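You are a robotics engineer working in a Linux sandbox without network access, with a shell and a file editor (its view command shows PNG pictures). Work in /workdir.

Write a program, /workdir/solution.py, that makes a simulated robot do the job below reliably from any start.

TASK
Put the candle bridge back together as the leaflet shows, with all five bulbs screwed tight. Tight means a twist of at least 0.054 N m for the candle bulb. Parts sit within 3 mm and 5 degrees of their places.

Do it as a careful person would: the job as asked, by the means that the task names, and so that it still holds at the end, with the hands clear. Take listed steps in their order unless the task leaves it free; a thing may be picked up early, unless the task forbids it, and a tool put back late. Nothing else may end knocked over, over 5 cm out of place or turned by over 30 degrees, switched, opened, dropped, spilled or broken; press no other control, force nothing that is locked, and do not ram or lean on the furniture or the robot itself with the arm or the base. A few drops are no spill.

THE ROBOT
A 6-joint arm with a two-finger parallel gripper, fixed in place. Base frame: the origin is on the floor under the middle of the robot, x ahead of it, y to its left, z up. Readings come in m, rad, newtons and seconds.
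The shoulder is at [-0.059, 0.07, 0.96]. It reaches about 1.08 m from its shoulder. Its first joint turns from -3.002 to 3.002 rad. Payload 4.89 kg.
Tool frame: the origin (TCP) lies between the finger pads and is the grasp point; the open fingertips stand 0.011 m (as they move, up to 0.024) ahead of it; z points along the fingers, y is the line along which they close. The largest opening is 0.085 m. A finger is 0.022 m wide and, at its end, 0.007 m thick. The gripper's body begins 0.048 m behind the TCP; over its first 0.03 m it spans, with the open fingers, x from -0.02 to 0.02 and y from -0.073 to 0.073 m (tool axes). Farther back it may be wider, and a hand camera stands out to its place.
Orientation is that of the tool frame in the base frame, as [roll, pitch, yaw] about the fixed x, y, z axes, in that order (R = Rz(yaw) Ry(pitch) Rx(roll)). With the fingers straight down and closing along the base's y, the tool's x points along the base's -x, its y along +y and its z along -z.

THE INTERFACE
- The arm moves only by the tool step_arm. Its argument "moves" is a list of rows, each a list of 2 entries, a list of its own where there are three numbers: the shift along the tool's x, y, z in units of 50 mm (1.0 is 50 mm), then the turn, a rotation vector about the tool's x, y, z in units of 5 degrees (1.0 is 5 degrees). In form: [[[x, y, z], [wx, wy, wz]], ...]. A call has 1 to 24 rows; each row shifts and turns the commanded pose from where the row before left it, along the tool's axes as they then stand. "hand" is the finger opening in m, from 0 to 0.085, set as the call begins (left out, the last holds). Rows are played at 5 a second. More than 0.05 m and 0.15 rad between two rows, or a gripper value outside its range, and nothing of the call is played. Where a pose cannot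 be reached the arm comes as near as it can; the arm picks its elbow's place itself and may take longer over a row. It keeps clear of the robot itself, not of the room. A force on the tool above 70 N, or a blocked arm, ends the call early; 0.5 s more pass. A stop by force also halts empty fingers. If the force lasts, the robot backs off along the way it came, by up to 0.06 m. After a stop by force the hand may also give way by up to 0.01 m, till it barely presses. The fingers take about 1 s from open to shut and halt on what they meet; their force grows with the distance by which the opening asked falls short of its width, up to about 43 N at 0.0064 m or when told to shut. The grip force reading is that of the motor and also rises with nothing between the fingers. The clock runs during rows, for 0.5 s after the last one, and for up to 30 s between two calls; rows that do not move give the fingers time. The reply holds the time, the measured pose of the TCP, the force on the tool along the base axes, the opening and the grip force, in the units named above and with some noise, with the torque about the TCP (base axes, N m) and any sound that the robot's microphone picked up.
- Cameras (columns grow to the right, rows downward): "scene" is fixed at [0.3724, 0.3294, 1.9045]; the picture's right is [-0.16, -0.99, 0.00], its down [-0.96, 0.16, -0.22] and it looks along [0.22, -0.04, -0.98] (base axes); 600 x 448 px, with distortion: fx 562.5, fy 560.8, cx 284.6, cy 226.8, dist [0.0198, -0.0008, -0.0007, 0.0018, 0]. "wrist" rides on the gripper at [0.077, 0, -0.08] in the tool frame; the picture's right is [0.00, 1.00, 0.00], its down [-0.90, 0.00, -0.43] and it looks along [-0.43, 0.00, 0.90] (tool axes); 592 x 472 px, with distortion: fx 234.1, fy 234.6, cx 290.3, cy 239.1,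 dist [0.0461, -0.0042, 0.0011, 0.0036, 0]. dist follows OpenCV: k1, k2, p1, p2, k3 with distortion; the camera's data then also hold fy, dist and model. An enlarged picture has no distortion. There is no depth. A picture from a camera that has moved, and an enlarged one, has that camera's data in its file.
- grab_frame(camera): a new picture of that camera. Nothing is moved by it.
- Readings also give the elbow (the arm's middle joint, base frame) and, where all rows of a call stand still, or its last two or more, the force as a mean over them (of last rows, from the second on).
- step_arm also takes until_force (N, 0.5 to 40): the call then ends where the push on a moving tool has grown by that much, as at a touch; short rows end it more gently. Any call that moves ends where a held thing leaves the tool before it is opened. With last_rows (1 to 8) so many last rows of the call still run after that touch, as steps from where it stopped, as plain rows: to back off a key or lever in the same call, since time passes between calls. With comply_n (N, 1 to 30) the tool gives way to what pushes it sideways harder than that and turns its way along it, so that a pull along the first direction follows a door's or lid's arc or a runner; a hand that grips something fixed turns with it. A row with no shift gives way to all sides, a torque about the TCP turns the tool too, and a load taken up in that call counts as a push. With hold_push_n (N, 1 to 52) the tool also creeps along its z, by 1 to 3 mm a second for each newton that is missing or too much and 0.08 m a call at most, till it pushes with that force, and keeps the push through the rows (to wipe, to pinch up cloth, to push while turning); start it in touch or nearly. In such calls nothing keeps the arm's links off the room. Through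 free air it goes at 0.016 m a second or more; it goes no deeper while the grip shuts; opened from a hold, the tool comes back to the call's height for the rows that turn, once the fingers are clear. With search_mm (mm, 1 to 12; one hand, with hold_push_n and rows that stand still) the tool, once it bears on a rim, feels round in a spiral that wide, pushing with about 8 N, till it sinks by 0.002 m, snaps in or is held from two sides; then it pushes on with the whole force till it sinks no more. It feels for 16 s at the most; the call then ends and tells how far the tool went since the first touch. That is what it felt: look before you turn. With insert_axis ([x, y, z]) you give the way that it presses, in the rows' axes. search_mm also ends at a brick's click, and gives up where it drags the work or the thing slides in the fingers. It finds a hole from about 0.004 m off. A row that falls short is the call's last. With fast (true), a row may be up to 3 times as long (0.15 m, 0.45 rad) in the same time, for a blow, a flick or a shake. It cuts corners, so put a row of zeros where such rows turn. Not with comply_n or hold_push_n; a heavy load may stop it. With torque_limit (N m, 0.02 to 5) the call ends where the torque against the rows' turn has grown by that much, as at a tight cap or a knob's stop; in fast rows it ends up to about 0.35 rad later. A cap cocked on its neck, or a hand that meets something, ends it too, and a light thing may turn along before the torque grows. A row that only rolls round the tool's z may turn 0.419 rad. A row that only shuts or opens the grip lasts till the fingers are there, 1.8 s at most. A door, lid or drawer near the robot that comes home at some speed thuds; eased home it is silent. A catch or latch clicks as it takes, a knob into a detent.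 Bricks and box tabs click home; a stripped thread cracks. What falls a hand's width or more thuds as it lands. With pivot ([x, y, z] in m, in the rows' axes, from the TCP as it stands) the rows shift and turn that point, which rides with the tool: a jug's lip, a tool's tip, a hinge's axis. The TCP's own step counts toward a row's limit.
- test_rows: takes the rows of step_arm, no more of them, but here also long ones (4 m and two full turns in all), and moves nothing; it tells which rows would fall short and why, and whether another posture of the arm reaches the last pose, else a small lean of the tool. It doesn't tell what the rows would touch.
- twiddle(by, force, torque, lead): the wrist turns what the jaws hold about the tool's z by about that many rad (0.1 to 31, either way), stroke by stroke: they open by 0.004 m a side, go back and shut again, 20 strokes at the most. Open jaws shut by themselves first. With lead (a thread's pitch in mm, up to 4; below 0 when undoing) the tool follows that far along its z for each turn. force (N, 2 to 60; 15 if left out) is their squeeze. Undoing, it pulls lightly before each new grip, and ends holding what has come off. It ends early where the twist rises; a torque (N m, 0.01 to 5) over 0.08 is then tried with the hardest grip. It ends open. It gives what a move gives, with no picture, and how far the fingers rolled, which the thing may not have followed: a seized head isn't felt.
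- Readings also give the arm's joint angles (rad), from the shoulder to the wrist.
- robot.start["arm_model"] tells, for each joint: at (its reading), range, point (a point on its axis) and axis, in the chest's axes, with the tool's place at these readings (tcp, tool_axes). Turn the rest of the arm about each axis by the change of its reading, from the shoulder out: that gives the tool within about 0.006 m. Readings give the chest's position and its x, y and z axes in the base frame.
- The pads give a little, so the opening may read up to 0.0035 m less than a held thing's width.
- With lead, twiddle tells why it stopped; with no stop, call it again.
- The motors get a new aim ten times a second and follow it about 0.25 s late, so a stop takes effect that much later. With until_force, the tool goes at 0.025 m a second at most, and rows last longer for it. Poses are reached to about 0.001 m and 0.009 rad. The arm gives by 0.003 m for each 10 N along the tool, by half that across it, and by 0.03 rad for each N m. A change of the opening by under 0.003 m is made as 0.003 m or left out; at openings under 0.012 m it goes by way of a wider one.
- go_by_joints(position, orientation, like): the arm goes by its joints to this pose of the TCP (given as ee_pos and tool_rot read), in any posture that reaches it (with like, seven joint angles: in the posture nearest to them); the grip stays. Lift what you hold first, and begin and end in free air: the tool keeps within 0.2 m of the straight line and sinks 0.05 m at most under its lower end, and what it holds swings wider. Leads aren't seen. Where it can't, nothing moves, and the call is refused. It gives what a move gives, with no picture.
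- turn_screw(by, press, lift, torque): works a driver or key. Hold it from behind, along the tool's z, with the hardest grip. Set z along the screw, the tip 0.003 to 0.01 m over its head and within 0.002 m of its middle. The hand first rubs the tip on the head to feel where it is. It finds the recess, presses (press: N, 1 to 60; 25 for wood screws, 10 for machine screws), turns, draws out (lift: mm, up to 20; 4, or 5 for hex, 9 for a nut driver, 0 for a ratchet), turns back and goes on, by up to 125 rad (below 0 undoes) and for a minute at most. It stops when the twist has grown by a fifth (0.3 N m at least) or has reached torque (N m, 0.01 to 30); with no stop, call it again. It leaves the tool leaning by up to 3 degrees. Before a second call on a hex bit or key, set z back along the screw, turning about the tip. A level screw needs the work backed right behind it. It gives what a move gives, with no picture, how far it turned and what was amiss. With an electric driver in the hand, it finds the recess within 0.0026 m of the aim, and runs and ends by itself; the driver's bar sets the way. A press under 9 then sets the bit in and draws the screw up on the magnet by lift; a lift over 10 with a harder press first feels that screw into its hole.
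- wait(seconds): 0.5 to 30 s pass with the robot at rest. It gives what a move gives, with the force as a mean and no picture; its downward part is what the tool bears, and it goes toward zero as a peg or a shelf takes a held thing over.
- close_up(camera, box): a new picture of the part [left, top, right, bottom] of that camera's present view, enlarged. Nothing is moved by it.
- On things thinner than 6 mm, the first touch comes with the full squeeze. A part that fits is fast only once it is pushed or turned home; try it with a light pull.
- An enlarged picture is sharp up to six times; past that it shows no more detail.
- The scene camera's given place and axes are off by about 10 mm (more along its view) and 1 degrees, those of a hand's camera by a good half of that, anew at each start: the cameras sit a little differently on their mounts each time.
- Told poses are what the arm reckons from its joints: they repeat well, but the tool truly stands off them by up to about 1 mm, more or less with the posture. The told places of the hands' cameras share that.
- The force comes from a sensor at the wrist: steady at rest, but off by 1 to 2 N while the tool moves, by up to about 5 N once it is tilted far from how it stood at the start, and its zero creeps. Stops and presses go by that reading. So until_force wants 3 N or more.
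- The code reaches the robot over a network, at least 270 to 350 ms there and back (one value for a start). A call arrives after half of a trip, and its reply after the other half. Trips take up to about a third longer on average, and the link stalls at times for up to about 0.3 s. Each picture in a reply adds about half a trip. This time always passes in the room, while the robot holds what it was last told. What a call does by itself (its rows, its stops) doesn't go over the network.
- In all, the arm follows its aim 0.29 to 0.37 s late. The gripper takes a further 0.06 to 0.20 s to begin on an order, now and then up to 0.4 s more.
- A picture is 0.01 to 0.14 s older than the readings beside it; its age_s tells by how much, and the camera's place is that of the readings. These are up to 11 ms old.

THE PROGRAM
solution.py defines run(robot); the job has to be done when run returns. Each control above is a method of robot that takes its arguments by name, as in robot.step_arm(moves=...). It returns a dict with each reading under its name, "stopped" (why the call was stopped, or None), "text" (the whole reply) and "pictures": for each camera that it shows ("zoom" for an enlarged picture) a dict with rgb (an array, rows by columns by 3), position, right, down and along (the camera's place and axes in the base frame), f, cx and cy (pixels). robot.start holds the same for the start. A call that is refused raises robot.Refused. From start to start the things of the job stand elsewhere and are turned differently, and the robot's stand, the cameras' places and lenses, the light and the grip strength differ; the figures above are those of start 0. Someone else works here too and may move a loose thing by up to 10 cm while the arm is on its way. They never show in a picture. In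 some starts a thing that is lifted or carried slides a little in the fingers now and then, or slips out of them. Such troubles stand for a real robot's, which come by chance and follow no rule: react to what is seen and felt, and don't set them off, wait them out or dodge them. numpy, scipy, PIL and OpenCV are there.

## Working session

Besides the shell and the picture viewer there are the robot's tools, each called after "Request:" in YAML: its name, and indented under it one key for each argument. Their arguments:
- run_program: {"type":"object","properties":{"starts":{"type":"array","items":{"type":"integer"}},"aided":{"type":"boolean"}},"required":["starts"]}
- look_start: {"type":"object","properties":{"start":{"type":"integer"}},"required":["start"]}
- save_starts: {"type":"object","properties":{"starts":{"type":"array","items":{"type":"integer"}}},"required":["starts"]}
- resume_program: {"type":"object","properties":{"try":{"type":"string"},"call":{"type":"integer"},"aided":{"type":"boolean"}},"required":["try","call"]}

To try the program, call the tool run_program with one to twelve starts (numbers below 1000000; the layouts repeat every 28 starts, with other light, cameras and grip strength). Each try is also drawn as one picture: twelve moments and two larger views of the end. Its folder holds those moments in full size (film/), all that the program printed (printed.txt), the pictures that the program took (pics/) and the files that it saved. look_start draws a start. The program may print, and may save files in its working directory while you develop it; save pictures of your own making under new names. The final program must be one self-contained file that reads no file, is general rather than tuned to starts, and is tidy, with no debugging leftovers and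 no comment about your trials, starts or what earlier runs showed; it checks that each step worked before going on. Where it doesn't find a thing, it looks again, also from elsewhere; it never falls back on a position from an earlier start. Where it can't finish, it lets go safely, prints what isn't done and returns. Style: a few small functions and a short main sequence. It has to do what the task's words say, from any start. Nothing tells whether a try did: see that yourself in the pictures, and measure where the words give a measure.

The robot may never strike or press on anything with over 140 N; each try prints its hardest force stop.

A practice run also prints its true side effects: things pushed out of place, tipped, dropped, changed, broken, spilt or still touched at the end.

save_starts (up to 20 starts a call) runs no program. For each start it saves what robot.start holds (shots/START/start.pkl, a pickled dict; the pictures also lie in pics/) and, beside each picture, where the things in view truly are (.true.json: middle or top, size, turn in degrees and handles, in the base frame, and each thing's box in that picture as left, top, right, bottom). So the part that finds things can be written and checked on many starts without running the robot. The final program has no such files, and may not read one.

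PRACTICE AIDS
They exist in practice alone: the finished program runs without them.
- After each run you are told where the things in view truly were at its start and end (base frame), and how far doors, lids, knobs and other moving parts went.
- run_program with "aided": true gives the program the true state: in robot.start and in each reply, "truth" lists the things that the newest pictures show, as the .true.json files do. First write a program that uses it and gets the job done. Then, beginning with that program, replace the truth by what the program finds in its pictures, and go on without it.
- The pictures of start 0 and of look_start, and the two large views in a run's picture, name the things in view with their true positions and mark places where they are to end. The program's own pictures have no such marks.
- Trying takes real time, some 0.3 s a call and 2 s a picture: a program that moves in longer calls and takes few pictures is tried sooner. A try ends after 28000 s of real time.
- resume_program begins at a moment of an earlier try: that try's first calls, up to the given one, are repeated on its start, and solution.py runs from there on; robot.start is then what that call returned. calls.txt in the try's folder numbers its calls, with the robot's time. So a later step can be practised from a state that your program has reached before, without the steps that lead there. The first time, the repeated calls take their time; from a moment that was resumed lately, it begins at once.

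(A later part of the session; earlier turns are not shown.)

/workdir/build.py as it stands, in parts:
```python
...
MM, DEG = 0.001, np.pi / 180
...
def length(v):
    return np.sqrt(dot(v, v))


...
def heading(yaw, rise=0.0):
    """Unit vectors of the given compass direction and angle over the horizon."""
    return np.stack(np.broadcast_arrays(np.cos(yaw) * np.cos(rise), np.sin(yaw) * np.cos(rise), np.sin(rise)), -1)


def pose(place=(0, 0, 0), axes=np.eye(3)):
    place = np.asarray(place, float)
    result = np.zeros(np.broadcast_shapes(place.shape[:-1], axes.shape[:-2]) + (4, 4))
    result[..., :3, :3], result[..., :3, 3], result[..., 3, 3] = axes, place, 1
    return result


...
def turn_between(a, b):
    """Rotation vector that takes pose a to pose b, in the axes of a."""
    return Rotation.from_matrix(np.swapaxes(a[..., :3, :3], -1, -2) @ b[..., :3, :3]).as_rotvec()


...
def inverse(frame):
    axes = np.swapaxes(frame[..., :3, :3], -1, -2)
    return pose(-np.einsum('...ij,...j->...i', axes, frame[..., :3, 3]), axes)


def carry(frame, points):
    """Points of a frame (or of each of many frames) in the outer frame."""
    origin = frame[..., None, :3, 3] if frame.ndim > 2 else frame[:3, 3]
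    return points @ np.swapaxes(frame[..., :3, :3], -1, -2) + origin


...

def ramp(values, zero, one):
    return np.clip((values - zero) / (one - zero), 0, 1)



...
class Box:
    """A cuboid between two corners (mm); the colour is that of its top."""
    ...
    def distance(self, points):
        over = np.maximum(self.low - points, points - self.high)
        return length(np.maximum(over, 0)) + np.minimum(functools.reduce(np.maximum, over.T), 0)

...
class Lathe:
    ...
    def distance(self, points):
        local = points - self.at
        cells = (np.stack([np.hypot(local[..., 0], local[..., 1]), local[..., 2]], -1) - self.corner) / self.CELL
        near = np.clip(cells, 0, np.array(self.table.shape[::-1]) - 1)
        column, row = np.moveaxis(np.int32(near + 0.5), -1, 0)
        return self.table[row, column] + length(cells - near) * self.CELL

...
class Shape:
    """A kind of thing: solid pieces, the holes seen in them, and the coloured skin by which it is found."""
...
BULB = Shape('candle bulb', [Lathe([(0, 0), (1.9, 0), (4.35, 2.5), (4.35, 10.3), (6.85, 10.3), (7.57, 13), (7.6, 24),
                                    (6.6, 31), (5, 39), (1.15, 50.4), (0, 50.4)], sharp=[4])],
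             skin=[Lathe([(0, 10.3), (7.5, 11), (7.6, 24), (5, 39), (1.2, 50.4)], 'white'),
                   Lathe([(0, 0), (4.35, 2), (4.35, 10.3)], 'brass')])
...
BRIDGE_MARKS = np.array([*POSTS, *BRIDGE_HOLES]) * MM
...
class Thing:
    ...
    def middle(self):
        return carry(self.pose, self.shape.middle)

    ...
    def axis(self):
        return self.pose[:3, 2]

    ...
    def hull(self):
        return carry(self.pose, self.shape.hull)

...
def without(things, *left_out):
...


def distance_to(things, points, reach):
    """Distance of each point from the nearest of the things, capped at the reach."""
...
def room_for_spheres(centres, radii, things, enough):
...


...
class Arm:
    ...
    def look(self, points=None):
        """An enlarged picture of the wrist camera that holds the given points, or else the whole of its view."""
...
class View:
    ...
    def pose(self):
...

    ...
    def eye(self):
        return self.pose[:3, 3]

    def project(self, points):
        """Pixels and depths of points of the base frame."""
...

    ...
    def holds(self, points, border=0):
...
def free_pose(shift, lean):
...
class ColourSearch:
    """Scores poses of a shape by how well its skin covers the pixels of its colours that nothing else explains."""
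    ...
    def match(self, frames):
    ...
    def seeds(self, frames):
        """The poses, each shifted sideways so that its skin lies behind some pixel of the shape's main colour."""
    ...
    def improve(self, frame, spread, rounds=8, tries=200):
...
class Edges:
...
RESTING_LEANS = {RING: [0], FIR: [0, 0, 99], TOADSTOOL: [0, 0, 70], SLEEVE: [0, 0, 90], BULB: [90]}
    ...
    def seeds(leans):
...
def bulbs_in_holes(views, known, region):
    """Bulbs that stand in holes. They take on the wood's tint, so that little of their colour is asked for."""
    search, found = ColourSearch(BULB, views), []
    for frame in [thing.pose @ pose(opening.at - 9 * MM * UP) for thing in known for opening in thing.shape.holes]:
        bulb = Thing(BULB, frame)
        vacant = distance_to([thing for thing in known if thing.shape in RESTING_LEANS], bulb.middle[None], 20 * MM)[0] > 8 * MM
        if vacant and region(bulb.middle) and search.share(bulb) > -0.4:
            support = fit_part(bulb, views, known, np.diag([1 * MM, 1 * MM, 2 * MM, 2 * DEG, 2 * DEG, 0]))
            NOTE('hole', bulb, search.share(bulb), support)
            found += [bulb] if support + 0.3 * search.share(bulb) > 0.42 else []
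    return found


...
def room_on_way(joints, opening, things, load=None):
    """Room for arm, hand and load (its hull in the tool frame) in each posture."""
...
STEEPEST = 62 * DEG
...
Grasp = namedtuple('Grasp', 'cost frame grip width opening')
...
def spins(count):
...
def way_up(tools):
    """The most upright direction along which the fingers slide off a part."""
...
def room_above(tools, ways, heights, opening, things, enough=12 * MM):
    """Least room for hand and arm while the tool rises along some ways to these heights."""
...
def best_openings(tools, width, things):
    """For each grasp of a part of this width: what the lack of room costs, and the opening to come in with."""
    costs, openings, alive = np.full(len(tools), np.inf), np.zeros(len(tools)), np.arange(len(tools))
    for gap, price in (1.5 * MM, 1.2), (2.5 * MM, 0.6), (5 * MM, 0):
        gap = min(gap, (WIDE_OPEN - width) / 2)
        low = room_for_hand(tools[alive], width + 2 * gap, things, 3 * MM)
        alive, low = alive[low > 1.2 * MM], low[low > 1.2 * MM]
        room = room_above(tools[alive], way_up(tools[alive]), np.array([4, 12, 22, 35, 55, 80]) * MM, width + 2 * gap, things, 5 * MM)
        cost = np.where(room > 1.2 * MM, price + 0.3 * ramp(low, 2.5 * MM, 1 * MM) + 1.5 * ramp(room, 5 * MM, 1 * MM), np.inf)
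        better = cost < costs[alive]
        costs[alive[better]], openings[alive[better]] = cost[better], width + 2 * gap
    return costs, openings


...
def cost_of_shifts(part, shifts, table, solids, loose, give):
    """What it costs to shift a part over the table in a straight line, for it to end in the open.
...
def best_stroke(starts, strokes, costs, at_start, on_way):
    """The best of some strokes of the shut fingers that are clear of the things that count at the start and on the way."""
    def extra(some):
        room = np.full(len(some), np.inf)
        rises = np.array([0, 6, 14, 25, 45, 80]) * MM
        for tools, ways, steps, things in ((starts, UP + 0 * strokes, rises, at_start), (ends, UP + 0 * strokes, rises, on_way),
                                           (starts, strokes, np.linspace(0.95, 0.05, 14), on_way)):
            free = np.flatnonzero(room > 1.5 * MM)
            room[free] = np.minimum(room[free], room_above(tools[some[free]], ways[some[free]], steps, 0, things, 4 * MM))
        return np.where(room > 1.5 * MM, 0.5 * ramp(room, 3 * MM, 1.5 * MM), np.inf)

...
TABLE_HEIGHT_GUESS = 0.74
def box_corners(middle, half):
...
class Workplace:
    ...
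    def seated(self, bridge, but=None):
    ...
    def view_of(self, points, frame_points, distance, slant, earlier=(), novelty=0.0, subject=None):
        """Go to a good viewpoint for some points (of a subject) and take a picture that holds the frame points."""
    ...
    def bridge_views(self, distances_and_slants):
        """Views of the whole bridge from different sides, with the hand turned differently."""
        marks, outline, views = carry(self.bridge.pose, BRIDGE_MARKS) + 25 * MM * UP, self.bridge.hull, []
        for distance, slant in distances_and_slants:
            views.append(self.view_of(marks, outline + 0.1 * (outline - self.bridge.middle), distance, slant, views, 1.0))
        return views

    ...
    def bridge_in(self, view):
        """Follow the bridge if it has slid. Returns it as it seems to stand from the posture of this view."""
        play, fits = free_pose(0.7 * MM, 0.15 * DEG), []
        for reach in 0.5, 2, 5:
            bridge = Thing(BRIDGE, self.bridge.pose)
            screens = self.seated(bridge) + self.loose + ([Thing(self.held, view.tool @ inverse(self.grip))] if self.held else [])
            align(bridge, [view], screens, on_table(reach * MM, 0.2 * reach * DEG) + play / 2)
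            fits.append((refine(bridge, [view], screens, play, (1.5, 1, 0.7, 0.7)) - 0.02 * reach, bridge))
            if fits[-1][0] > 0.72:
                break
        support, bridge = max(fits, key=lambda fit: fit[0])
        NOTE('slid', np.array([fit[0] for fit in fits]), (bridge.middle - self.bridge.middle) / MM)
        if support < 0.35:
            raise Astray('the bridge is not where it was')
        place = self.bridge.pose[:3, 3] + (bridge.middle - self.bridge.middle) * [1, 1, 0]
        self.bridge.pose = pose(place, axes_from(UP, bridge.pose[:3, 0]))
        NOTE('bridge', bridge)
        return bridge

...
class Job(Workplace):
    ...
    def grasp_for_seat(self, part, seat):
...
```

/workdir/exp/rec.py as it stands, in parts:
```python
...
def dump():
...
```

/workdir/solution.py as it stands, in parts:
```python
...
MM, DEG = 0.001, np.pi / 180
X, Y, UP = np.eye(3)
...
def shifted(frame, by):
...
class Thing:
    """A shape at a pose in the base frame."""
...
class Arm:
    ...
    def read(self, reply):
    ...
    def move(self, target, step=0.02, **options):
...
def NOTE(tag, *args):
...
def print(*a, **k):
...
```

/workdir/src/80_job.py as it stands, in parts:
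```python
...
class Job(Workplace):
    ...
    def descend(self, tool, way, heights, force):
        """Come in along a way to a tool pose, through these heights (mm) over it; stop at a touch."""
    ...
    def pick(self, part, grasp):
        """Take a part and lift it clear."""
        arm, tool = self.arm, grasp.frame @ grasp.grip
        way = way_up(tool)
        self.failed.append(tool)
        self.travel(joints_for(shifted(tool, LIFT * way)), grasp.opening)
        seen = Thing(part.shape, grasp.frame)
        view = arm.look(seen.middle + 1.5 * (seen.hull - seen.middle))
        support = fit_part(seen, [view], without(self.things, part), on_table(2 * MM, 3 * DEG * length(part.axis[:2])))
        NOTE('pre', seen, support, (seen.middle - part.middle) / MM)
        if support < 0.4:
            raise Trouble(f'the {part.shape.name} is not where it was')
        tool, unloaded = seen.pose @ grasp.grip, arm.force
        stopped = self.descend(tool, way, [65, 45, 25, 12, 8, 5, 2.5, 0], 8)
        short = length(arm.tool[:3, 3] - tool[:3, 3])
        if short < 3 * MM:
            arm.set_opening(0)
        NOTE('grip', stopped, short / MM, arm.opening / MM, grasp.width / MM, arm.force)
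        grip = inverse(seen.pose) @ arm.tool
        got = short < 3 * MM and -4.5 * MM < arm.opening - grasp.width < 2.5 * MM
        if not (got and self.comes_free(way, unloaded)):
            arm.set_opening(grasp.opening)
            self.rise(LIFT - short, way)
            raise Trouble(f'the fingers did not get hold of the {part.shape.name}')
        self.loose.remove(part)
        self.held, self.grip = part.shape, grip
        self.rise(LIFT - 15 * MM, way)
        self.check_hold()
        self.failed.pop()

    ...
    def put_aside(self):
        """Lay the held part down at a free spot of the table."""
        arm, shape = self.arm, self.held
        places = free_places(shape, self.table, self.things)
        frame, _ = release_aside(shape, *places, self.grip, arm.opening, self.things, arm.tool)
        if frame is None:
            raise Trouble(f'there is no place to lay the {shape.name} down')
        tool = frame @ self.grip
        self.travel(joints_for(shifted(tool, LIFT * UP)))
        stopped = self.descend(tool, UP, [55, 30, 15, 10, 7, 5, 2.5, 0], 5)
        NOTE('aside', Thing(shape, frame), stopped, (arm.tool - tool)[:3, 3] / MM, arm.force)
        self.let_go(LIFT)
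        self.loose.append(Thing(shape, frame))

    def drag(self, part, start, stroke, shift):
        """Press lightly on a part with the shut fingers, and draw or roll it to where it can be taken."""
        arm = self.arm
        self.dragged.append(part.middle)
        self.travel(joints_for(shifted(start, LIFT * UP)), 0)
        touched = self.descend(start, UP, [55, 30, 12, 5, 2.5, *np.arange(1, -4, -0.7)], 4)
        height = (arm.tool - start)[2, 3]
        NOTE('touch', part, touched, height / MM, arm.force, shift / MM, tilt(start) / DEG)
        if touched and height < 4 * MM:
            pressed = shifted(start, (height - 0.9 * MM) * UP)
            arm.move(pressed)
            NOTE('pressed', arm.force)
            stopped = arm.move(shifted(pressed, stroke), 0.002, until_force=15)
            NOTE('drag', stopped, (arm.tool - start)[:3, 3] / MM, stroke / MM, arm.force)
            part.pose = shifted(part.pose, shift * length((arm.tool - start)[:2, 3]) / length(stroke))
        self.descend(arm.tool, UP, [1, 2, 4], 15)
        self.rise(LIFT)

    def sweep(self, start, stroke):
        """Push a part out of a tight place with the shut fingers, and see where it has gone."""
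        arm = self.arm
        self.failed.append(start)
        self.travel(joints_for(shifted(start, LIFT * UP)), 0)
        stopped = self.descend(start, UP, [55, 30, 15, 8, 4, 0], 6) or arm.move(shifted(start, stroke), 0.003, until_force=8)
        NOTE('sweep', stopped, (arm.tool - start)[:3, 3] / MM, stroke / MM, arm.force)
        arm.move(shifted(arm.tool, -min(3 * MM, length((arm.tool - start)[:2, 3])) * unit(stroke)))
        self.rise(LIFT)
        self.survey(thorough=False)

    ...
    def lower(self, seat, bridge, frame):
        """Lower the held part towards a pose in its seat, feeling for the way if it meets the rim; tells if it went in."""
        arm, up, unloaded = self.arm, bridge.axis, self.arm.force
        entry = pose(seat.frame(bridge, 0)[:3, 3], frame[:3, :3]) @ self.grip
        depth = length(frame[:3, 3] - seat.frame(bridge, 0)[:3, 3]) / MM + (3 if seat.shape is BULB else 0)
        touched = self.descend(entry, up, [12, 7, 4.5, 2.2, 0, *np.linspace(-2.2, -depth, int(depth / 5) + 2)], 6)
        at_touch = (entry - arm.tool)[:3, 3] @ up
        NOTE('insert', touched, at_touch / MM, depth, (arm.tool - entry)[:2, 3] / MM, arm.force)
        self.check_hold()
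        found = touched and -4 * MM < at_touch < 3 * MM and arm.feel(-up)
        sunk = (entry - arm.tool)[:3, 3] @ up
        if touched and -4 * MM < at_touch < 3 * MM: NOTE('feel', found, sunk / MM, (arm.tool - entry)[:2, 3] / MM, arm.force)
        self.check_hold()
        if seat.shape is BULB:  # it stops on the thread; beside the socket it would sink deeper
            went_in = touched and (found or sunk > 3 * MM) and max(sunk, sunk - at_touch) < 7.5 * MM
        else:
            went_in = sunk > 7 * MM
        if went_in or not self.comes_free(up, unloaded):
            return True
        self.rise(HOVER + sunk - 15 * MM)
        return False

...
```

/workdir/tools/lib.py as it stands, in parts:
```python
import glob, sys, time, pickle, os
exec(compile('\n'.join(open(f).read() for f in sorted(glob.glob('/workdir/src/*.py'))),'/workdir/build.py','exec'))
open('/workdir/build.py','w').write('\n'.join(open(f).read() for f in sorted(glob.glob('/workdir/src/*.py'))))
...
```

```bash
cd /workdir && cp -r src /tmp/src_before_tidy && python3 - <<'P'
s=open('src/80_job.py').read()
def rep(a,b):
    global s
    assert s.count(a)==1,a
    s=s.replace(a,b)
rep("        stopped = self.descend(tool, way, [65, 45, 25, 12, 8, 5, 2.5, 0], 8)\n","        self.descend(tool, way, [65, 45, 25, 12, 8, 5, 2.5, 0], 8)\n")
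rep("NOTE('grip', stopped, short","NOTE('grip', short")
rep("        stopped = self.descend(tool, UP, [55, 30, 15, 10, 7, 5, 2.5, 0], 5)\n","        self.descend(tool, UP, [55, 30, 15, 10, 7, 5, 2.5, 0], 5)\n")
rep("NOTE('aside', Thing(shape, frame), stopped,","NOTE('aside', Thing(shape, frame),")
rep("            stopped = arm.move(shifted(pressed, stroke), 0.002, until_force=15)\n","            arm.move(shifted(pressed, stroke), 0.002, until_force=15)\n")
rep("NOTE('drag', stopped,","NOTE('drag',")
rep("        stopped = self.descend(start, UP, [55, 30, 15, 8, 4, 0], 6) or arm.move(shifted(start, stroke), 0.003, until_force=8)\n",
    "        if not self.descend(start, UP, [55, 30, 15, 8, 4, 0], 6):\n            arm.move(shifted(start, stroke), 0.003, until_force=8)\n")
rep("NOTE('sweep', stopped,","NOTE('sweep',")
rep("        if touched and -4 * MM < at_touch < 3 * MM: NOTE('feel', found, sunk / MM, (arm.tool - entry)[:2, 3] / MM, arm.force)\n",
    "        NOTE('sunk', found, sunk / MM, (arm.tool - entry)[:2, 3] / MM, arm.force)\n")
open('src/80_job.py','w').write(s)
P
cat > tools/final.sh <<'E'
#!/bin/bash
cd /workdir; python3 - <<'P'
import glob
s='\n'.join(open(f).read() for f in sorted(glob.glob('src/*.py')))
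s=''.join(l for l in s.splitlines(True) if not l.lstrip().startswith('NOTE('))
assert 'NOTE' not in s
compile(s,'solution.py','exec'); open('solution.py','w').write(s)
P
E
chmod +x tools/final.sh; tools/final.sh; wc solution.py; python3 -m pyflakes solution.py; python3 -m pycodestyle --version; awk 'length>120' solution.py | wc -l;  awk 'length>130' solution.py | wc -l
python3 - <<'P'
import ast,re,collections
src=open('/workdir/solution.py').read(); t=ast.parse(src)
names=collections.Counter(n.id for n in ast.walk(t) if isinstance(n,ast.Name) and isinstance(n.ctx,ast.Load))+collections.Counter(n.attr for n in ast.walk(t) if isinstance(n,ast.Attribute) and isinstance(n.ctx,ast.Load))
for n in ast.walk(t):
    if isinstance(n,(ast.FunctionDef,ast.ClassDef)) and not names[n.name] and not n.name.startswith('__'): print('unused def',n.name)
    if isinstance(n,ast.Attribute) and isinstance(n.ctx,ast.Store) and not names[n.attr]: print('unused attr',n.attr)
    if isinstance(n,ast.FunctionDef):
        loads={m.id for m in ast.walk(n) if isinstance(m,ast.Name) and isinstance(m.ctx,ast.Load)}
        for m in ast.walk(n):
            if isinstance(m,ast.Name) and isinstance(m.ctx,ast.Store) and m.id not in loads and m.id!='_': print('unused local',n.name,m.id)
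        for a in n.args.args:
            if a.arg not in loads and a.arg!='self': print('unused arg',n.name,a.arg)
        if n.end_lineno-n.lineno>26: print('long',n.name,n.end_lineno-n.lineno)
for n in t.body:
    if isinstance(n,ast.Assign):
        for m in ast.walk(n):
            if isinstance(m,ast.Name) and isinstance(m.ctx,ast.Store) and not names[m.id]: print('unused global',m.id)
P
awk 'length>130 {print FILENAME": "FNR": "$0}' src/*.py | grep -v NOTE
```

```text
  2106  13638 109285 solution.py
62
13
long colour_map 27
long find_kind 27
long crosswise_grips 27
long plan_grasp 30
unused def run
unused arg outline eye
unused global _
src/20_shapes.py: 64:             before, after = (dot((b - a)[1] * outward - (b - a)[0] * UP, eye + self.at - rim) for a, b in (self.sides[k - 1], self.sides[k]))
src/20_shapes.py: 153:                 *[Box((x - 9.5, 9, z - 11), (x + 9.5, 51, z), 'red') for x, z in ((-105, 51.8), (-35, 78.8), (35, 78.8), (105, 51.8))],
src/30_arm.py: 112:     room = room_for_spheres(np.concatenate([forearm, wrist], 1), np.append(np.linspace(0.085, 0.063, 11), [0.052] * 15), things, enough)
src/40_view.py: 11:         return ramp(yellowness + 0.06 * ramp(rgb[..., 1], 245, 253), 0.12, 0.22) * ramp(redness_at_most, 0.03, 0.08) * ramp(redness, 0.5, 0.4)
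src/50_fit.py: 58:         rays = [view.rays(3.0 * np.argwhere(maps[self.shape.colour][::3, ::3] > 0.3)[:, ::-1]) for view, maps in self.maps.items()]
src/60_scene.py: 63:         tries = [settle_either_way(shape, search.improve(frame, on_table(10 * MM, 4 * DEG), 5, 80), views, others) for frame in frames]
src/75_grasp.py: 71:     costs = (1.5 * ramp(touching, np.clip(np.ptp(widest), 5 * MM, 16 * MM), 0) + 0.03 * np.abs(side) / MM + 0.04 * (14 - depth / MM)
src/75_grasp.py: 224:         room = room_above(tools[alive], way_up(tools[alive]), np.array([4, 12, 22, 35, 55, 80]) * MM, width + 2 * gap, things, 5 * MM)
src/75_grasp.py: 261:     return None if best is None else Grasp(cost, frames[frame_of[best]], grips[grip_of[best]], widths[grip_of[best]], openings[best])
src/75_grasp.py: 320:     shift, swing, lean, spin = np.array(list(itertools.product(range(len(shifts)), range(-36, 37, 6), range(20, 50, 2), range(15, 360, 30)))).T
src/75_grasp.py: 332:     edges = [np.arctan2(*solid.pose[1::-1, 0]) + np.arange(4) * np.pi / 2 for solid in solids if solid.distance(part.hull, 0.03).min() < 0.03]
src/75_grasp.py: 334:     costs = cost_of_shifts(part, (ways[:, None] * travels[:, None]).reshape(-1, 3), table, solids, loose, 5 * MM).reshape(len(ways), -1)
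src/80_job.py: 483:             self.loose = [part for part in self.loose if part.shape is not seat.shape or length((part.middle - home)[:2]) > 5 * MM]
python3.13: No module named pyflakes
python3.13: No module named pycodestyle
```

```bash
cd /workdir && cat > /tmp/wrap.py <<'P'
import ast,glob,io,tokenize,re
LIMIT=120
for f in sorted(glob.glob('/workdir/src/*.py')):
    src=open(f).read(); lines=src.split('\n')
    toks=list(tokenize.generate_tokens(io.StringIO(src).readline))
    stack=[]; cands={}
    prev=None
    for t in toks:
        r,c=t.start
        if stack and prev and prev.end[0]==r and t.type not in (tokenize.NL,tokenize.COMMENT):
            kind=None
            if t.string in('for','if','else') : kind=0 if t.string=='for' else 1
            elif prev.string==',': kind=2
            elif t.string in('and','or'): kind=1.5
            elif t.string in('+','-','&','|') and lines[r-1][c-1]==' ' and lines[r-1][c+1]==' ': kind=3
            elif t.string in('*','@') and lines[r-1][c-1]==' ' and lines[r-1][c+1]==' ': kind=4
            if kind is not None: cands.setdefault(r,[]).append((len(stack),kind,c,stack[-1]))
        if t.string in '([{' and t.type==tokenize.OP and t.string:
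            stack.append((r,c))
        elif t.type==tokenize.OP and t.string in ')]}': stack.pop()
        prev=t
    for r,l in enumerate(lines,1):
        if len(l)>LIMIT and 'NOTE(' not in l:
            ok=[]
            for depth,kind,c,(br,bc) in cands.get(r,[]):
                ind=bc+1 if br==r else len(l)-len(l.lstrip())
                if c-1<=LIMIT and ind+len(l)-c<=LIMIT and depth<=(1 if br==r else 9): ok.append((depth,kind,-c,ind))
            if ok:
                _,_,c,ind=min(ok); lines[r-1]=l[:-c].rstrip()+'\n'+' '*ind+l[-c:]
                print('OK  '+lines[r-1].replace('\n','\n    '))
            else: print('HAND',f[-12:],r,l)
    new='\n'.join(lines); assert ast.dump(ast.parse(new))==ast.dump(ast.parse(src))
    if len(__import__('sys').argv)>1: open(f,'w').write(new)
P
python3 /tmp/wrap.py
```

```text
OK              before, after = (dot((b - a)[1] * outward - (b - a)[0] * UP, eye + self.at - rim)
                                 for a, b in (self.sides[k - 1], self.sides[k]))
OK              near = np.flatnonzero((x > low[0]) & (x < high[0]) & (y > low[1]) & (y < high[1]) & (z > low[2])
                                      & (z < high[2]))
OK  BRIDGE_BLOCKS = [Box((max(x - 34.5, -167), 8.5, z - 88), (min(x + 34.5, 167), 51.5, z - POST_LENGTH), 'red')
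                     for x, _, z in POSTS]
HAND 20_shapes.py 153                 *[Box((x - 9.5, 9, z - 11), (x + 9.5, 51, z), 'red') for x, z in ((-105, 51.8), (-35, 78.8), (35, 78.8), (105, 51.8))],
OK                                  *[rod(6.25, 13, (-42, y, 12), colour='wood') for y in range(-110, 111, 55)]],
                                    step=10 * MM)
HAND 20_shapes.py 166                 skin=[*[Box((x - 38, y, -1), (x + 38, y + 22, 0), 'print') for x in (-150, -50, 50, 150) for y in (48, 173)],
OK  SURROUNDINGS = Shape('wall and radio',
                         [Box((-500, -1000, -700), (0, 1500, 1500)), Box((1175, 130, 0), (1800, 420, 140)),
HAND 20_shapes.py 217 SIGHT_STEPS = np.concatenate([np.arange(1, 16, 1.25), np.arange(16, 40, 2), np.arange(40, 130, 6), np.arange(130, 320, 10)]) * MM
OK          room[free] = np.minimum(room[free],
                                    room_for_spheres(carry(tools[free], spheres[:, :3]), spheres[:, 3], things, enough))
OK      room = room_for_spheres(np.concatenate([forearm, wrist], 1), np.append(np.linspace(0.085, 0.063, 11), [0.052] * 15),
                                things, enough)
OK              if length(self.told[:3, 3]
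                          - chain[-1, :3, 3]) > 5 * MM or length(turn_between(self.told, chain[-1])) > 0.04:
OK          reply = self.do('step_arm', moves=[STILL], hold_push_n=6, search_mm=4,
                            insert_axis=(way @ self.tool[:3, :3]).tolist())
OK          return ramp(yellowness + 0.06 * ramp(rgb[..., 1], 245, 253), 0.12, 0.22) * ramp(redness_at_most, 0.03,
                                                                                            0.08) * ramp(redness, 0.5, 0.4)
HAND rc/50_fit.py 33         """For each pose: the area (m2) that is seen in the right colour less that in a wrong one, and all that is seen."""
HAND rc/50_fit.py 37             near = np.flatnonzero(view.holds(middles, -length(self.shape.high - self.shape.middle) * view.focal / view.distance))
OK          rays = [view.rays(3.0 * np.argwhere(maps[self.shape.colour][::3, ::3] > 0.3)[:, ::-1])
                    for view, maps in self.maps.items()]
HAND rc/50_fit.py 71         found = np.array([self.improve(seed, spread, tries=100) for seed in seeds[np.argsort(-self.match(seeds))[:starts]]])
OK          tries = [settle_either_way(shape, search.improve(frame, on_table(10 * MM, 4 * DEG), 5, 80), views, others)
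                     for frame in frames]
HAND /60_scene.py 94         return np.concatenate([values, *[np.arcsinh(2 * (view.project(points)[0] - pixels).ravel()) for view, pixels in seen]])
OK          seen = [(view, view.project(carry(alone.pose, BRIDGE_MARKS))[0])
                    for view, alone, support in fits if support > 0.6]
HAND /65_parts.py 57     """All parts of one kind whose middles lie in a region (a test for points); a thorough search includes the bridge."""
OK          vacant = distance_to([thing for thing in known if thing.shape in RESTING_LEANS], bulb.middle[None],
                                 20 * MM)[0] > 8 * MM
HAND /65_parts.py 110     """How well the held part fits a picture, and the part: as it was taken, unless it has plainly slid in the fingers."""
HAND c/70_plan.py 43         return np.all(room_on_way(dense, opening, things, load) >= np.maximum(needed, min(end_room.min() - 1 * MM, 3 * MM)))
HAND c/70_plan.py 46         ways = np.array([[start, first, last, goal] for first, last in itertools.product(postures(start), postures(goal))])
OK          return bridge.pose @ pose(np.array([self.x, self.y, self.entry - (self.depth if sunk is None else sunk / MM)])
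                                      * MM)
OK      costs = (1.5 * ramp(touching, np.clip(np.ptp(widest), 5 * MM, 16 * MM), 0) + 0.03 * np.abs(side) / MM
                 + 0.04 * (14 - depth / MM)
OK          np.arange(-16, 17, 4) * DEG, np.arange(-180, 180, 15) * DEG, np.arange(-8, 9, 2) * MM,
            np.array([3.5, 5.5]) * MM))).T
OK      spots = carry(table.pose,
                      np.array(list(itertools.product(np.arange(0.12, 1, 0.02), np.arange(0.07, 0.55, 0.02), [0]))))
HAND /75_grasp.py 178     room = np.minimum(*(distance_to(without(things, table), spots + height * UP, 0.11) for height in (10 * MM, 80 * MM)))
OK      attitudes = shifted(attitudes,
                            (drops - lowest)[:, None] * UP - carry(attitudes, shape.middle[None])[:, 0] * [1, 1, 0])
OK      topples = np.minimum(np.abs(leans[:, None] - ASIDE_LEANS[shape]).min(1),
                             np.where((leans == 0) & (shape is not BULB), 30, 90))
OK          room = room_above(tools[alive], way_up(tools[alive]), np.array([4, 12, 22, 35, 55, 80]) * MM, width + 2 * gap,
                              things, 5 * MM)
OK          cost = np.where(room > 1.2 * MM, price + 0.3 * ramp(low, 2.5 * MM, 1 * MM) + 1.5 * ramp(room, 5 * MM, 1 * MM),
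                            np.inf)
HAND /75_grasp.py 236     frames = np.concatenate([pose(end.pose[:3, 3], axes_from(end.axis, np.cross(level, end.axis))) @ spins(24) for end in ends])
OK      return None if best is None else Grasp(cost, frames[frame_of[best]], grips[grip_of[best]], widths[grip_of[best]],
                                               openings[best])
OK      costs = (length(shifts) / 0.2 + 3 * ramp(room, 28 * MM, 0) + 2 * ramp(room, 20 * MM, 15 * MM)
                 + 6 * ramp(rims, 0.08, 0.02)
HAND /75_grasp.py 281     """The best of some strokes of the shut fingers that are clear of the things that count at the start and on the way."""
OK          for tools, ways, steps, things in ((starts, UP + 0 * strokes, rises, at_start),
                                               (ends, UP + 0 * strokes, rises, on_way),
OK              room[free] = np.minimum(room[free],
                                        room_above(tools[some[free]], ways[some[free]], steps, 0, things, 4 * MM))
HAND /75_grasp.py 296     """For shut fingers that press on a lying part and roll it off a wall: their first pose, their stroke, and its shift."""
OK      shifts = (heading(outward + np.arange(120, 241, 20) * DEG) * np.array([20, 35, 60])[:, None, None] * MM).reshape(-1,
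                                                                                                                         3)
HAND /75_grasp.py 320     shift, swing, lean, spin = np.array(list(itertools.product(range(len(shifts)), range(-36, 37, 6), range(20, 50, 2), range(15, 360, 30)))).T
OK      attitudes = pose(axes=axes_from(heading(outward + swing * DEG, (lean - 90) * DEG), UP)
                         @ turn(UP * spin[:, None] * DEG))
OK      edges = [np.arctan2(*solid.pose[1::-1, 0]) + np.arange(4) * np.pi / 2
                 for solid in solids if solid.distance(part.hull, 0.03).min() < 0.03]
OK      costs = cost_of_shifts(part, (ways[:, None] * travels[:, None]).reshape(-1, 3), table, solids, loose,
                               5 * MM).reshape(len(ways), -1)
OK      best = best_stroke(starts, strokes, prior, [part, *loose, *fixed],
                           fixed + [other for other in loose if other.axis[2] > 0.9])
OK          aim = scene['position'] + np.array(scene['along']) * (TABLE_HEIGHT_GUESS
                                                                  - scene['position'][2]) / scene['along'][2]
HAND rc/80_job.py 112             views.append(self.view_of(marks, outline + 0.1 * (outline - self.bridge.middle), distance, slant, views, 1.0))
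HAND rc/80_job.py 122                 views.append(self.view_of((patch + patch.mean(0)) / 2, patch, distance, slant, views[-1:] if slant > 20 else ()))
OK          on_bridge = self.bridge.distance(part.hull, 5 * MM).min() < 3 * MM and middle[2] > self.table.pose[2,
                                                                                                               3] + 22 * MM
HAND rc/80_job.py 190         view = self.arm.look(np.vstack([part.middle + 1.3 * (part.hull - part.middle), box_corners(part.middle, 15 * MM)]))
OK              screens = self.seated(bridge) + self.loose + ([Thing(self.held, view.tool @ inverse(self.grip))]
                                                              if self.held else [])
OK          room = distance_to(without(self.things, part, self.table), part.hull[part.hull[:, 2] > part.middle[2]],
                               40 * MM).min()
OK          for plan in functools.partial(self.grasp_for_seat,
                                          seat=seat), self.grasp_to_move, self.drag_for, self.sweep_for:
HAND rc/80_job.py 396         """Lay a part that cannot be seated from where it lies somewhere else; or push it there; or clear its neighbour."""
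HAND rc/80_job.py 421             if round_ and length(turn_between(arm.tool, above)) < 12 * DEG and length((above - arm.tool)[:3, 3]) < 15 * MM:
HAND rc/80_job.py 430         """Lower the held part towards a pose in its seat, feeling for the way if it meets the rim; tells if it went in."""
HAND rc/80_job.py 459         """How far over its home a part stands in a seat, or None. If that is not as expected, other sides are looked from."""
HAND rc/80_job.py 466                 return None if heights.count(None) > 1 else np.median([height for height in heights if height is not None])
OK              self.loose = [part for part in self.loose
                              if part.shape is not seat.shape or length((part.middle - home)[:2]) > 5 * MM]
HAND rc/80_job.py 542         """Work on a seat until it is finished; after a trouble, free the hand and, if something is astray, look around."""
```

```bash
cd /workdir && python3 - <<'P'
import glob,re
F={f[4:6]:f for f in glob.glob('src/*.py')}; S={k:open(f).read() for k,f in F.items()}
def rep(k,a,b):
    assert S[k].count(a)==1,(k,a,S[k].count(a))
    S[k]=S[k].replace(a,b)
# one helper for all products
for k in S:
    s=S[k]; key='np.array(list(itertools.product('
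    while key in s:
        i=s.index(key); j=i+len(key); d=1
        while d: d+={'(':1,')':-1}.get(s[j],0); j+=1
        assert s[j:j+2]=='))'
        s=s[:i]+'lattice('+s[i+len(key):j]+s[j+2:]
    S[k]=s
rep('10',"def ramp(values",'''def lattice(*choices, repeat=1):
    """All ways of taking one value from each of the choices, one way to a row."""
    return np.array(list(itertools.product(*choices, repeat=repeat)))


def ramp(values''')
rep('20',"""            near = np.flatnonzero((x > low[0]) & (x < high[0]) & (y > low[1]) & (y < high[1]) & (z > low[2]) & (z < high[2]))
""","""            near = np.flatnonzero((x > low[0]) & (x < high[0]) & (y > low[1]) & (y < high[1])
                                  & (z > low[2]) & (z < high[2]))
""")
rep('20',"z), 'red') for x, z in ((-105","z), 'red')\n                  for x, z in ((-105")
rep('20',"0), 'print') for x in","0), 'print')\n                        for x in")
rep('20',"""SURROUNDINGS = Shape('wall and radio', [Box((-500, -1000, -700), (0, 1500, 1500)), Box((1175, 130, 0), (1800, 420, 140)),
                                        Box((1140, 430, 0), (1800, 660, 280))])""","""SURROUNDINGS = Shape('wall and radio', [Box((-500, -1000, -700), (0, 1500, 1500)),
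                                        Box((1175, 130, 0), (1800, 420, 140)), Box((1140, 430, 0), (1800, 660, 280))])""")
rep('20',"np.arange(16, 40, 2), np.arange(40, 130, 6), np.arange(130, 320, 10)]) * MM","range(16, 40, 2), range(40, 130, 6), range(130, 320, 10)]) * MM")
rep('30',"""        room[free] = np.minimum(room[free], room_for_spheres(carry(tools[free], spheres[:, :3]), spheres[:, 3], things, enough))
""","""        centres = carry(tools[free], spheres[:, :3])
        room[free] = np.minimum(room[free], room_for_spheres(centres, spheres[:, 3], things, enough))
""")
rep('30',"""    room = room_for_spheres(np.concatenate([forearm, wrist], 1), np.append(np.linspace(0.085, 0.063, 11), [0.052] * 15), things, enough)
""","""    radii = np.append(np.linspace(0.085, 0.063, 11), [0.052] * 15)
    room = room_for_spheres(np.concatenate([forearm, wrist], 1), radii, things, enough)
""")
rep('30',"if length(self.told[:3, 3] - chain[-1, :3, 3]) > 5 * MM or","if length((self.told - chain[-1])[:3, 3]) > 5 * MM or")
rep('40',"""        return ramp(yellowness + 0.06 * ramp(rgb[..., 1], 245, 253), 0.12, 0.22) * ramp(redness_at_most, 0.03, 0.08) * ramp(redness, 0.5, 0.4)
""","""        yellowness_at_most = yellowness + 0.06 * ramp(rgb[..., 1], 245, 253)
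        return ramp(yellowness_at_most, 0.12, 0.22) * ramp(redness_at_most, 0.03, 0.08) * ramp(redness, 0.5, 0.4)
""")
rep('50','"""For each pose: the area (m2) that is seen in the right colour less that in a wrong one, and all that is seen."""','"""For each pose: the area (m2) seen in the right colour less that in a wrong one, and all that is seen."""')
rep('50',"""            near = np.flatnonzero(view.holds(middles, -length(self.shape.high - self.shape.middle) * view.focal / view.distance))
""","""            radius = length(self.shape.high - self.shape.middle) * view.focal / view.distance
            near = np.flatnonzero(view.holds(middles, -radius))
""")
rep('50',"""        found = np.array([self.improve(seed, spread, tries=100) for seed in seeds[np.argsort(-self.match(seeds))[:starts]]])
""","""        promising = seeds[np.argsort(-self.match(seeds))[:starts]]
        found = np.array([self.improve(seed, spread, tries=100) for seed in promising])
""")
rep('60',"""        return np.concatenate([values, *[np.arcsinh(2 * (view.project(points)[0] - pixels).ravel()) for view, pixels in seen]])
""","""        misses = [(view.project(points)[0] - pixels).ravel() for view, pixels in seen]
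        return np.concatenate([values, *[np.arcsinh(2 * miss) for miss in misses]])
""")
rep('65','"""All parts of one kind whose middles lie in a region (a test for points); a thorough search includes the bridge."""','"""All parts of a kind whose middles lie in a region (a test for points); a thorough search includes the bridge."""')
rep('65',"""        vacant = distance_to([thing for thing in known if thing.shape in RESTING_LEANS], bulb.middle[None], 20 * MM)[0] > 8 * MM
""","""        vacant = distance_to(parts, bulb.middle[None], 20 * MM)[0] > 8 * MM
""")
rep('65',"""    search, found = ColourSearch(BULB, views), []
""","""    search, found = ColourSearch(BULB, views), []
    parts = [thing for thing in known if thing.shape in RESTING_LEANS]
""")
rep('65','"""How well the held part fits a picture, and the part: as it was taken, unless it has plainly slid in the fingers."""','"""How well the held part fits a picture, and the part: as it was taken, unless it has plainly slid."""')
rep('70',"""        return np.all(room_on_way(dense, opening, things, load) >= np.maximum(needed, min(end_room.min() - 1 * MM, 3 * MM)))
""","""        needed = np.maximum(needed, min(end_room.min() - 1 * MM, 3 * MM))
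        return np.all(room_on_way(dense, opening, things, load) >= needed)
""")
rep('70',"ways = np.array([[start, first, last, goal] for first, last in itertools.product(postures(start), postures(goal))])","ways = lattice([start], postures(start), postures(goal), [goal])")
rep('75',"""        return bridge.pose @ pose(np.array([self.x, self.y, self.entry - (self.depth if sunk is None else sunk / MM)]) * MM)
""","""        height = self.entry - (self.depth if sunk is None else sunk / MM)
        return bridge.pose @ pose(np.array([self.x, self.y, height]) * MM)
""")
rep('75',"""    costs = (1.5 * ramp(touching, np.clip(np.ptp(widest), 5 * MM, 16 * MM), 0) + 0.03 * np.abs(side) / MM + 0.04 * (14 - depth / MM)
             + 0.015 * np.abs(station - max(widest.mean(), widest[-1] - 15 * MM)) / MM + 0.5 * wider / MM
             + for_seat * (slant / STEEPEST) ** 2)
""","""    costs = (1.5 * ramp(touching, np.clip(np.ptp(widest), 5 * MM, 16 * MM), 0) + 0.03 * np.abs(side) / MM
             + 0.04 * (14 - depth / MM) + 0.015 * np.abs(station - max(widest.mean(), widest[-1] - 15 * MM)) / MM
             + 0.5 * wider / MM + for_seat * (slant / STEEPEST) ** 2)
""")
rep('75',"""    room = np.minimum(*(distance_to(without(things, table), spots + height * UP, 0.11) for height in (10 * MM, 80 * MM)))
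""","""    room = np.minimum(*(distance_to(without(things, table), spots + height * MM * UP, 0.11) for height in (10, 80)))
""")
rep('75',"""    attitudes = shifted(attitudes, (drops - lowest)[:, None] * UP - carry(attitudes, shape.middle[None])[:, 0] * [1, 1, 0])
""","""    middles = carry(attitudes, shape.middle[None])[:, 0]
    attitudes = shifted(attitudes, (drops - lowest)[:, None] * UP - middles * [1, 1, 0])
""")
rep('75',"""        room = room_above(tools[alive], way_up(tools[alive]), np.array([4, 12, 22, 35, 55, 80]) * MM, width + 2 * gap, things, 5 * MM)
        cost = np.where(room > 1.2 * MM, price + 0.3 * ramp(low, 2.5 * MM, 1 * MM) + 1.5 * ramp(room, 5 * MM, 1 * MM), np.inf)
""","""        room = room_above(tools[alive], way_up(tools[alive]), heights, width + 2 * gap, things, 5 * MM)
        cost = price + 0.3 * ramp(low, 2.5 * MM, 1 * MM) + 1.5 * ramp(room, 5 * MM, 1 * MM)
        cost = np.where(room > 1.2 * MM, cost, np.inf)
""")
rep('75',"""    for gap, price in (1.5""","""    heights = np.array([4, 12, 22, 35, 55, 80]) * MM
    for gap, price in (1.5""")
rep('75',"np.cross(level, end.axis))) @ spins(24) for end in ends])","np.cross(level, end.axis))) @ spins(24)\n                             for end in ends])")
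rep('75',"""    return None if best is None else Grasp(cost, frames[frame_of[best]], grips[grip_of[best]], widths[grip_of[best]], openings[best])
""","""    if best is None:
        return None
    return Grasp(cost, frames[frame_of[best]], grips[grip_of[best]], widths[grip_of[best]], openings[best])
""")
rep('75',"""2 * ramp(room, 20 * MM, 15 * MM) + 6 * ramp(rims, 0.08, 0.02)
             + 2""","""2 * ramp(room, 20 * MM, 15 * MM)
             + 6 * ramp(rims, 0.08, 0.02) + 2""")
rep('75','"""The best of some strokes of the shut fingers that are clear of the things that count at the start and on the way."""','"""The best of some strokes of the shut fingers that clear the things that count at the start and on the way."""')
rep('75',"""        for tools, ways, steps, things in ((starts, UP + 0 * strokes, rises, at_start), (ends, UP + 0 * strokes, rises, on_way),
""","""        for tools, ways, steps, things in ((starts, upward, rises, at_start), (ends, upward, rises, on_way),
""")
rep('75',"""        rises = np.array([0, 6, 14, 25, 45, 80]) * MM
""","""        upward, rises = UP + 0 * strokes, np.array([0, 6, 14, 25, 45, 80]) * MM
""")
rep('75',"""            room[free] = np.minimum(room[free], room_above(tools[some[free]], ways[some[free]], steps, 0, things, 4 * MM))
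""","""            least = room_above(tools[some[free]], ways[some[free]], steps, 0, things, 4 * MM)
            room[free] = np.minimum(room[free], least)
""")
rep('75','"""For shut fingers that press on a lying part and roll it off a wall: their first pose, their stroke, and its shift."""','"""For shut fingers that press on a lying part and roll it off a wall: their first pose and stroke, its shift."""')
rep('75',"""    shifts = (heading(outward + np.arange(120, 241, 20) * DEG) * np.array([20, 35, 60])[:, None, None] * MM).reshape(-1, 3)
""","""    shifts = np.vstack([heading(outward + np.arange(120, 241, 20) * DEG) * travel * MM for travel in (20, 35, 60)])
""")
rep('75',"lattice(range(len(shifts)), range(-36, 37, 6), range(20, 50, 2), range(15, 360, 30)).T","lattice(range(len(shifts)), range(-36, 37, 6), range(20, 50, 2), range(15, 360, 30)).T")
rep('75',"""    costs = cost_of_shifts(part, (ways[:, None] * travels[:, None]).reshape(-1, 3), table, solids, loose, 5 * MM).reshape(len(ways), -1)
""","""    shifts = (ways[:, None] * travels[:, None]).reshape(-1, 3)
    costs = cost_of_shifts(part, shifts, table, solids, loose, 5 * MM).reshape(len(ways), -1)
""")
rep('75',"""    best = best_stroke(starts, strokes, prior, [part, *loose, *fixed], fixed + [other for other in loose if other.axis[2] > 0.9])
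""","""    standing = [other for other in loose if other.axis[2] > 0.9]
    best = best_stroke(starts, strokes, prior, [part, *loose, *fixed], fixed + standing)
""")
rep('80',"""        aim = scene['position'] + np.array(scene['along']) * (TABLE_HEIGHT_GUESS - scene['position'][2]) / scene['along'][2]
""","""        eye, along = np.array(scene['position']), np.array(scene['along'])
        aim = eye + along * (TABLE_HEIGHT_GUESS - eye[2]) / along[2]
""")
rep('80',"""        marks, outline, views = carry(self.bridge.pose, BRIDGE_MARKS) + 25 * MM * UP, self.bridge.hull, []
""","""        marks, views = carry(self.bridge.pose, BRIDGE_MARKS) + 25 * MM * UP, []
        outline = self.bridge.hull + 0.1 * (self.bridge.hull - self.bridge.middle)
""")
rep('80',"marks, outline + 0.1 * (outline - self.bridge.middle), distance","marks, outline, distance")
rep('80',"""                views.append(self.view_of((patch + patch.mean(0)) / 2, patch, distance, slant, views[-1:] if slant > 20 else ()))
""","""                earlier = views[-1:] if slant > 20 else ()
                views.append(self.view_of((patch + patch.mean(0)) / 2, patch, distance, slant, earlier))
""")
rep('80',"""        on_bridge = self.bridge.distance(part.hull, 5 * MM).min() < 3 * MM and middle[2] > self.table.pose[2, 3] + 22 * MM
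""","""        raised = middle[2] > self.table.pose[2, 3] + 22 * MM
        on_bridge = raised and self.bridge.distance(part.hull, 5 * MM).min() < 3 * MM
""")
rep('80',"""        view = self.arm.look(np.vstack([part.middle + 1.3 * (part.hull - part.middle), box_corners(part.middle, 15 * MM)]))
""","""        outline = part.middle + 1.3 * (part.hull - part.middle)
        view = self.arm.look(np.vstack([outline, box_corners(part.middle, 15 * MM)]))
""")
rep('80',"""            screens = self.seated(bridge) + self.loose + ([Thing(self.held, view.tool @ inverse(self.grip))] if self.held else [])
""","""            screens = self.seated(bridge) + self.loose + in_hand
""")
rep('80',"""        play, fits = free_pose(0.7 * MM, 0.15 * DEG), []
""","""        play, fits = free_pose(0.7 * MM, 0.15 * DEG), []
        in_hand = [Thing(self.held, view.tool @ inverse(self.grip))] if self.held else []
""")
rep('80',"""        room = distance_to(without(self.things, part, self.table), part.hull[part.hull[:, 2] > part.middle[2]], 40 * MM).min()
""","""        upper_half = part.hull[part.hull[:, 2] > part.middle[2]]
        room = distance_to(without(self.things, part, self.table), upper_half, 40 * MM).min()
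""")
rep('80',"for plan in functools.partial(self.grasp_for_seat, seat=seat), self.grasp_to_move, self.drag_for, self.sweep_for:","for plan in lambda part: self.grasp_for_seat(part, seat), self.grasp_to_move, self.drag_for, self.sweep_for:")
rep('80','"""Lay a part that cannot be seated from where it lies somewhere else; or push it there; or clear its neighbour."""','"""Lay a part that cannot be seated from where it lies elsewhere; or push it there; or clear its neighbour."""')
rep('80',"""            if round_ and length(turn_between(arm.tool, above)) < 12 * DEG and length((above - arm.tool)[:3, 3]) < 15 * MM:
""","""            there = length(turn_between(arm.tool, above)) < 12 * DEG and length((above - arm.tool)[:3, 3]) < 15 * MM
            if round_ and there:
""")
rep('80','"""Lower the held part towards a pose in its seat, feeling for the way if it meets the rim; tells if it went in."""','"""Lower the held part towards a pose in its seat, feeling round if it meets the rim; tells if it went in."""')
rep('80','"""How far over its home a part stands in a seat, or None. If that is not as expected, other sides are looked from."""','"""How far over its home a part stands in a seat, or None. Looks from other sides if that is unexpected."""')
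rep('80',"""                return None if heights.count(None) > 1 else np.median([height for height in heights if height is not None])
""","""                seen = [height for height in heights if height is not None]
                return np.median(seen) if len(seen) > 1 else None
""")
rep('80','"""Work on a seat until it is finished; after a trouble, free the hand and, if something is astray, look around."""','"""Work on a seat until it is finished; after a trouble, free the hand, and look around for what is astray."""')
for k in S: open(F[k],'w').write(S[k])
P
python3 /tmp/wrap.py; grep -n -A2 "lattice(" src/*.py | cut -c1-150
```

```text
OK              before, after = (dot((b - a)[1] * outward - (b - a)[0] * UP, eye + self.at - rim)
                                 for a, b in (self.sides[k - 1], self.sides[k]))
OK  BRIDGE_BLOCKS = [Box((max(x - 34.5, -167), 8.5, z - 88), (min(x + 34.5, 167), 51.5, z - POST_LENGTH), 'red')
                     for x, _, z in POSTS]
OK                                  *[rod(6.25, 13, (-42, y, 12), colour='wood') for y in range(-110, 111, 55)]],
                                    step=10 * MM)
OK          reply = self.do('step_arm', moves=[STILL], hold_push_n=6, search_mm=4,
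                            insert_axis=(way @ self.tool[:3, :3]).tolist())
OK          rays = [view.rays(3.0 * np.argwhere(maps[self.shape.colour][::3, ::3] > 0.3)[:, ::-1])
                    for view, maps in self.maps.items()]
OK          tries = [settle_either_way(shape, search.improve(frame, on_table(10 * MM, 4 * DEG), 5, 80), views, others)
                     for frame in frames]
OK          seen = [(view, view.project(carry(alone.pose, BRIDGE_MARKS))[0])
                    for view, alone, support in fits if support > 0.6]
OK          np.arange(-16, 17, 4) * DEG, np.arange(-180, 180, 15) * DEG, np.arange(-8, 9, 2) * MM,
            np.array([3.5, 5.5]) * MM).T
OK      topples = np.minimum(np.abs(leans[:, None] - ASIDE_LEANS[shape]).min(1),
                             np.where((leans == 0) & (shape is not BULB), 30, 90))
OK      attitudes = pose(axes=axes_from(heading(outward + swing * DEG, (lean - 90) * DEG), UP)
                         @ turn(UP * spin[:, None] * DEG))
OK      edges = [np.arctan2(*solid.pose[1::-1, 0]) + np.arange(4) * np.pi / 2
                 for solid in solids if solid.distance(part.hull, 0.03).min() < 0.03]
OK              self.loose = [part for part in self.loose
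                              if part.shape is not seat.shape or length((part.middle - home)[:2]) > 5 * MM]
src/10_base.py:102:def lattice(*choices, repeat=1):
src/10_base.py-103-    """All ways of taking one value from each of the choices, one way to a row."""
src/10_base.py-104-    return np.array(list(itertools.product(*choices, repeat=repeat)))
--
src/20_shapes.py:10:        self.hull = lattice(*zip(self.low, self.high))
src/20_shapes.py-11-
src/20_shapes.py-12-    def distance(self, points):
--
src/20_shapes.py:23:        points = lattice(xs, ys, [self.high[2]])
src/20_shapes.py-24-        return points, 0 * points + UP * np.prod((self.high - self.low)[:2]) / len(points)
src/20_shapes.py-25-
--
src/60_scene.py:78:        shifts = lattice(np.arange(-25, 26) * MM, repeat=2) @ across
src/60_scene.py-79-        alone.pose = shifted(alone.pose, shifts[edges.score(shifts @ edges.normals.T).argmax()])
src/60_scene.py-80-    return alone, refine(alone, [view], others, free_pose(8 * MM, 1.5 * DEG), (4, 3, 3, 2, 2, 1.5, 1, 1))
--
src/70_plan.py:47:        ways = lattice([start], postures(start), postures(goal), [goal])
src/70_plan.py-48-        for way in ways[np.argsort(length(np.diff(tool_at(ways)[..., :3, 3], axis=1)).sum(1))]:
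src/70_plan.py-49-            if all(clear(tuple(way[leg]), tuple(way[leg + 1])) for leg in (0, 2, 1)):
--
src/70_plan.py:64:    grid = lattice(np.arange(0, 360, 30), (8, 22, 36, 50), np.arange(0, 360, 30), (1, 1.3))
src/70_plan.py-65-    outward = heading(grid[:, 0] * DEG, (90 - grid[:, 1]) * DEG)
src/70_plan.py-66-    eyes = points.mean(0) + outward * distance * grid[:, 3:]
--
src/75_grasp.py:56:    slant, station, side, depth = lattice(
src/75_grasp.py-57-        np.arange(*((-170, 181) if not for_seat else (-60, 61) if shape is RING else (-10, 61)), 10) * DEG,
src/75_grasp.py-58-        stations[(stations > within[0]) & (stations < within[-1])],
--
src/75_grasp.py:81:    skew, roll, side, depth = lattice(
src/75_grasp.py-82-        np.arange(-16, 17, 4) * DEG, np.arange(-180, 180, 15) * DEG, np.arange(-8, 9, 2) * MM, np.array([3.5, 5.5]) * MM).T
src/75_grasp.py-83-    span = shape.high[2]
--
src/75_grasp.py:178:    spots = carry(table.pose, lattice(np.arange(0.12, 1, 0.02), np.arange(0.07, 0.55, 0.02), [0]))
src/75_grasp.py-179-    room = np.minimum(*(distance_to(without(things, table), spots + height * MM * UP, 0.11) for height in (10, 80)))
src/75_grasp.py-180-    costs = np.where(room > 45 * MM, 20 * (0.11 - room) + 0.5 * RANDOM.random(len(spots)), np.inf)
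--
src/75_grasp.py:307:    roll, lean, spin, ahead, beside = lattice(
src/75_grasp.py-308-        range(len(rolls)), (-8, -4, 0, 4, 8), range(0, 360, 15), (-4, 0, 4), range(-8, 9)).T
src/75_grasp.py-309-    faces, twists = level @ turn(X * lean[:, None] * DEG), turn(UP * spin[:, None] * DEG)
--
src/75_grasp.py:328:    shift, swing, lean, spin = lattice(range(len(shifts)), range(-36, 37, 6), range(20, 50, 2), range(15, 360, 30)).T
src/75_grasp.py-329-    attitudes = pose(axes=axes_from(heading(outward + swing * DEG, (lean - 90) * DEG), UP) @ turn(UP * spin[:, None] * DEG))
src/75_grasp.py-330-    corners = carry(attitudes, finger_spheres(0)[0][:, :3])
--
src/75_grasp.py:348:    way, attitude, side, back = lattice(
src/75_grasp.py-349-        range(len(ways)), range(len(attitudes)), range(-12, 13, 4), (18, 24, 30, 38, 46)).T
src/75_grasp.py-350-    foot = part.middle * [1, 1, 0] + (part.hull[:, 2].min() + 3 * MM) * UP
--
src/80_job.py:8:    return middle + lattice((-1, 1), repeat=3) * half
src/80_job.py-9-
src/80_job.py-10-
```

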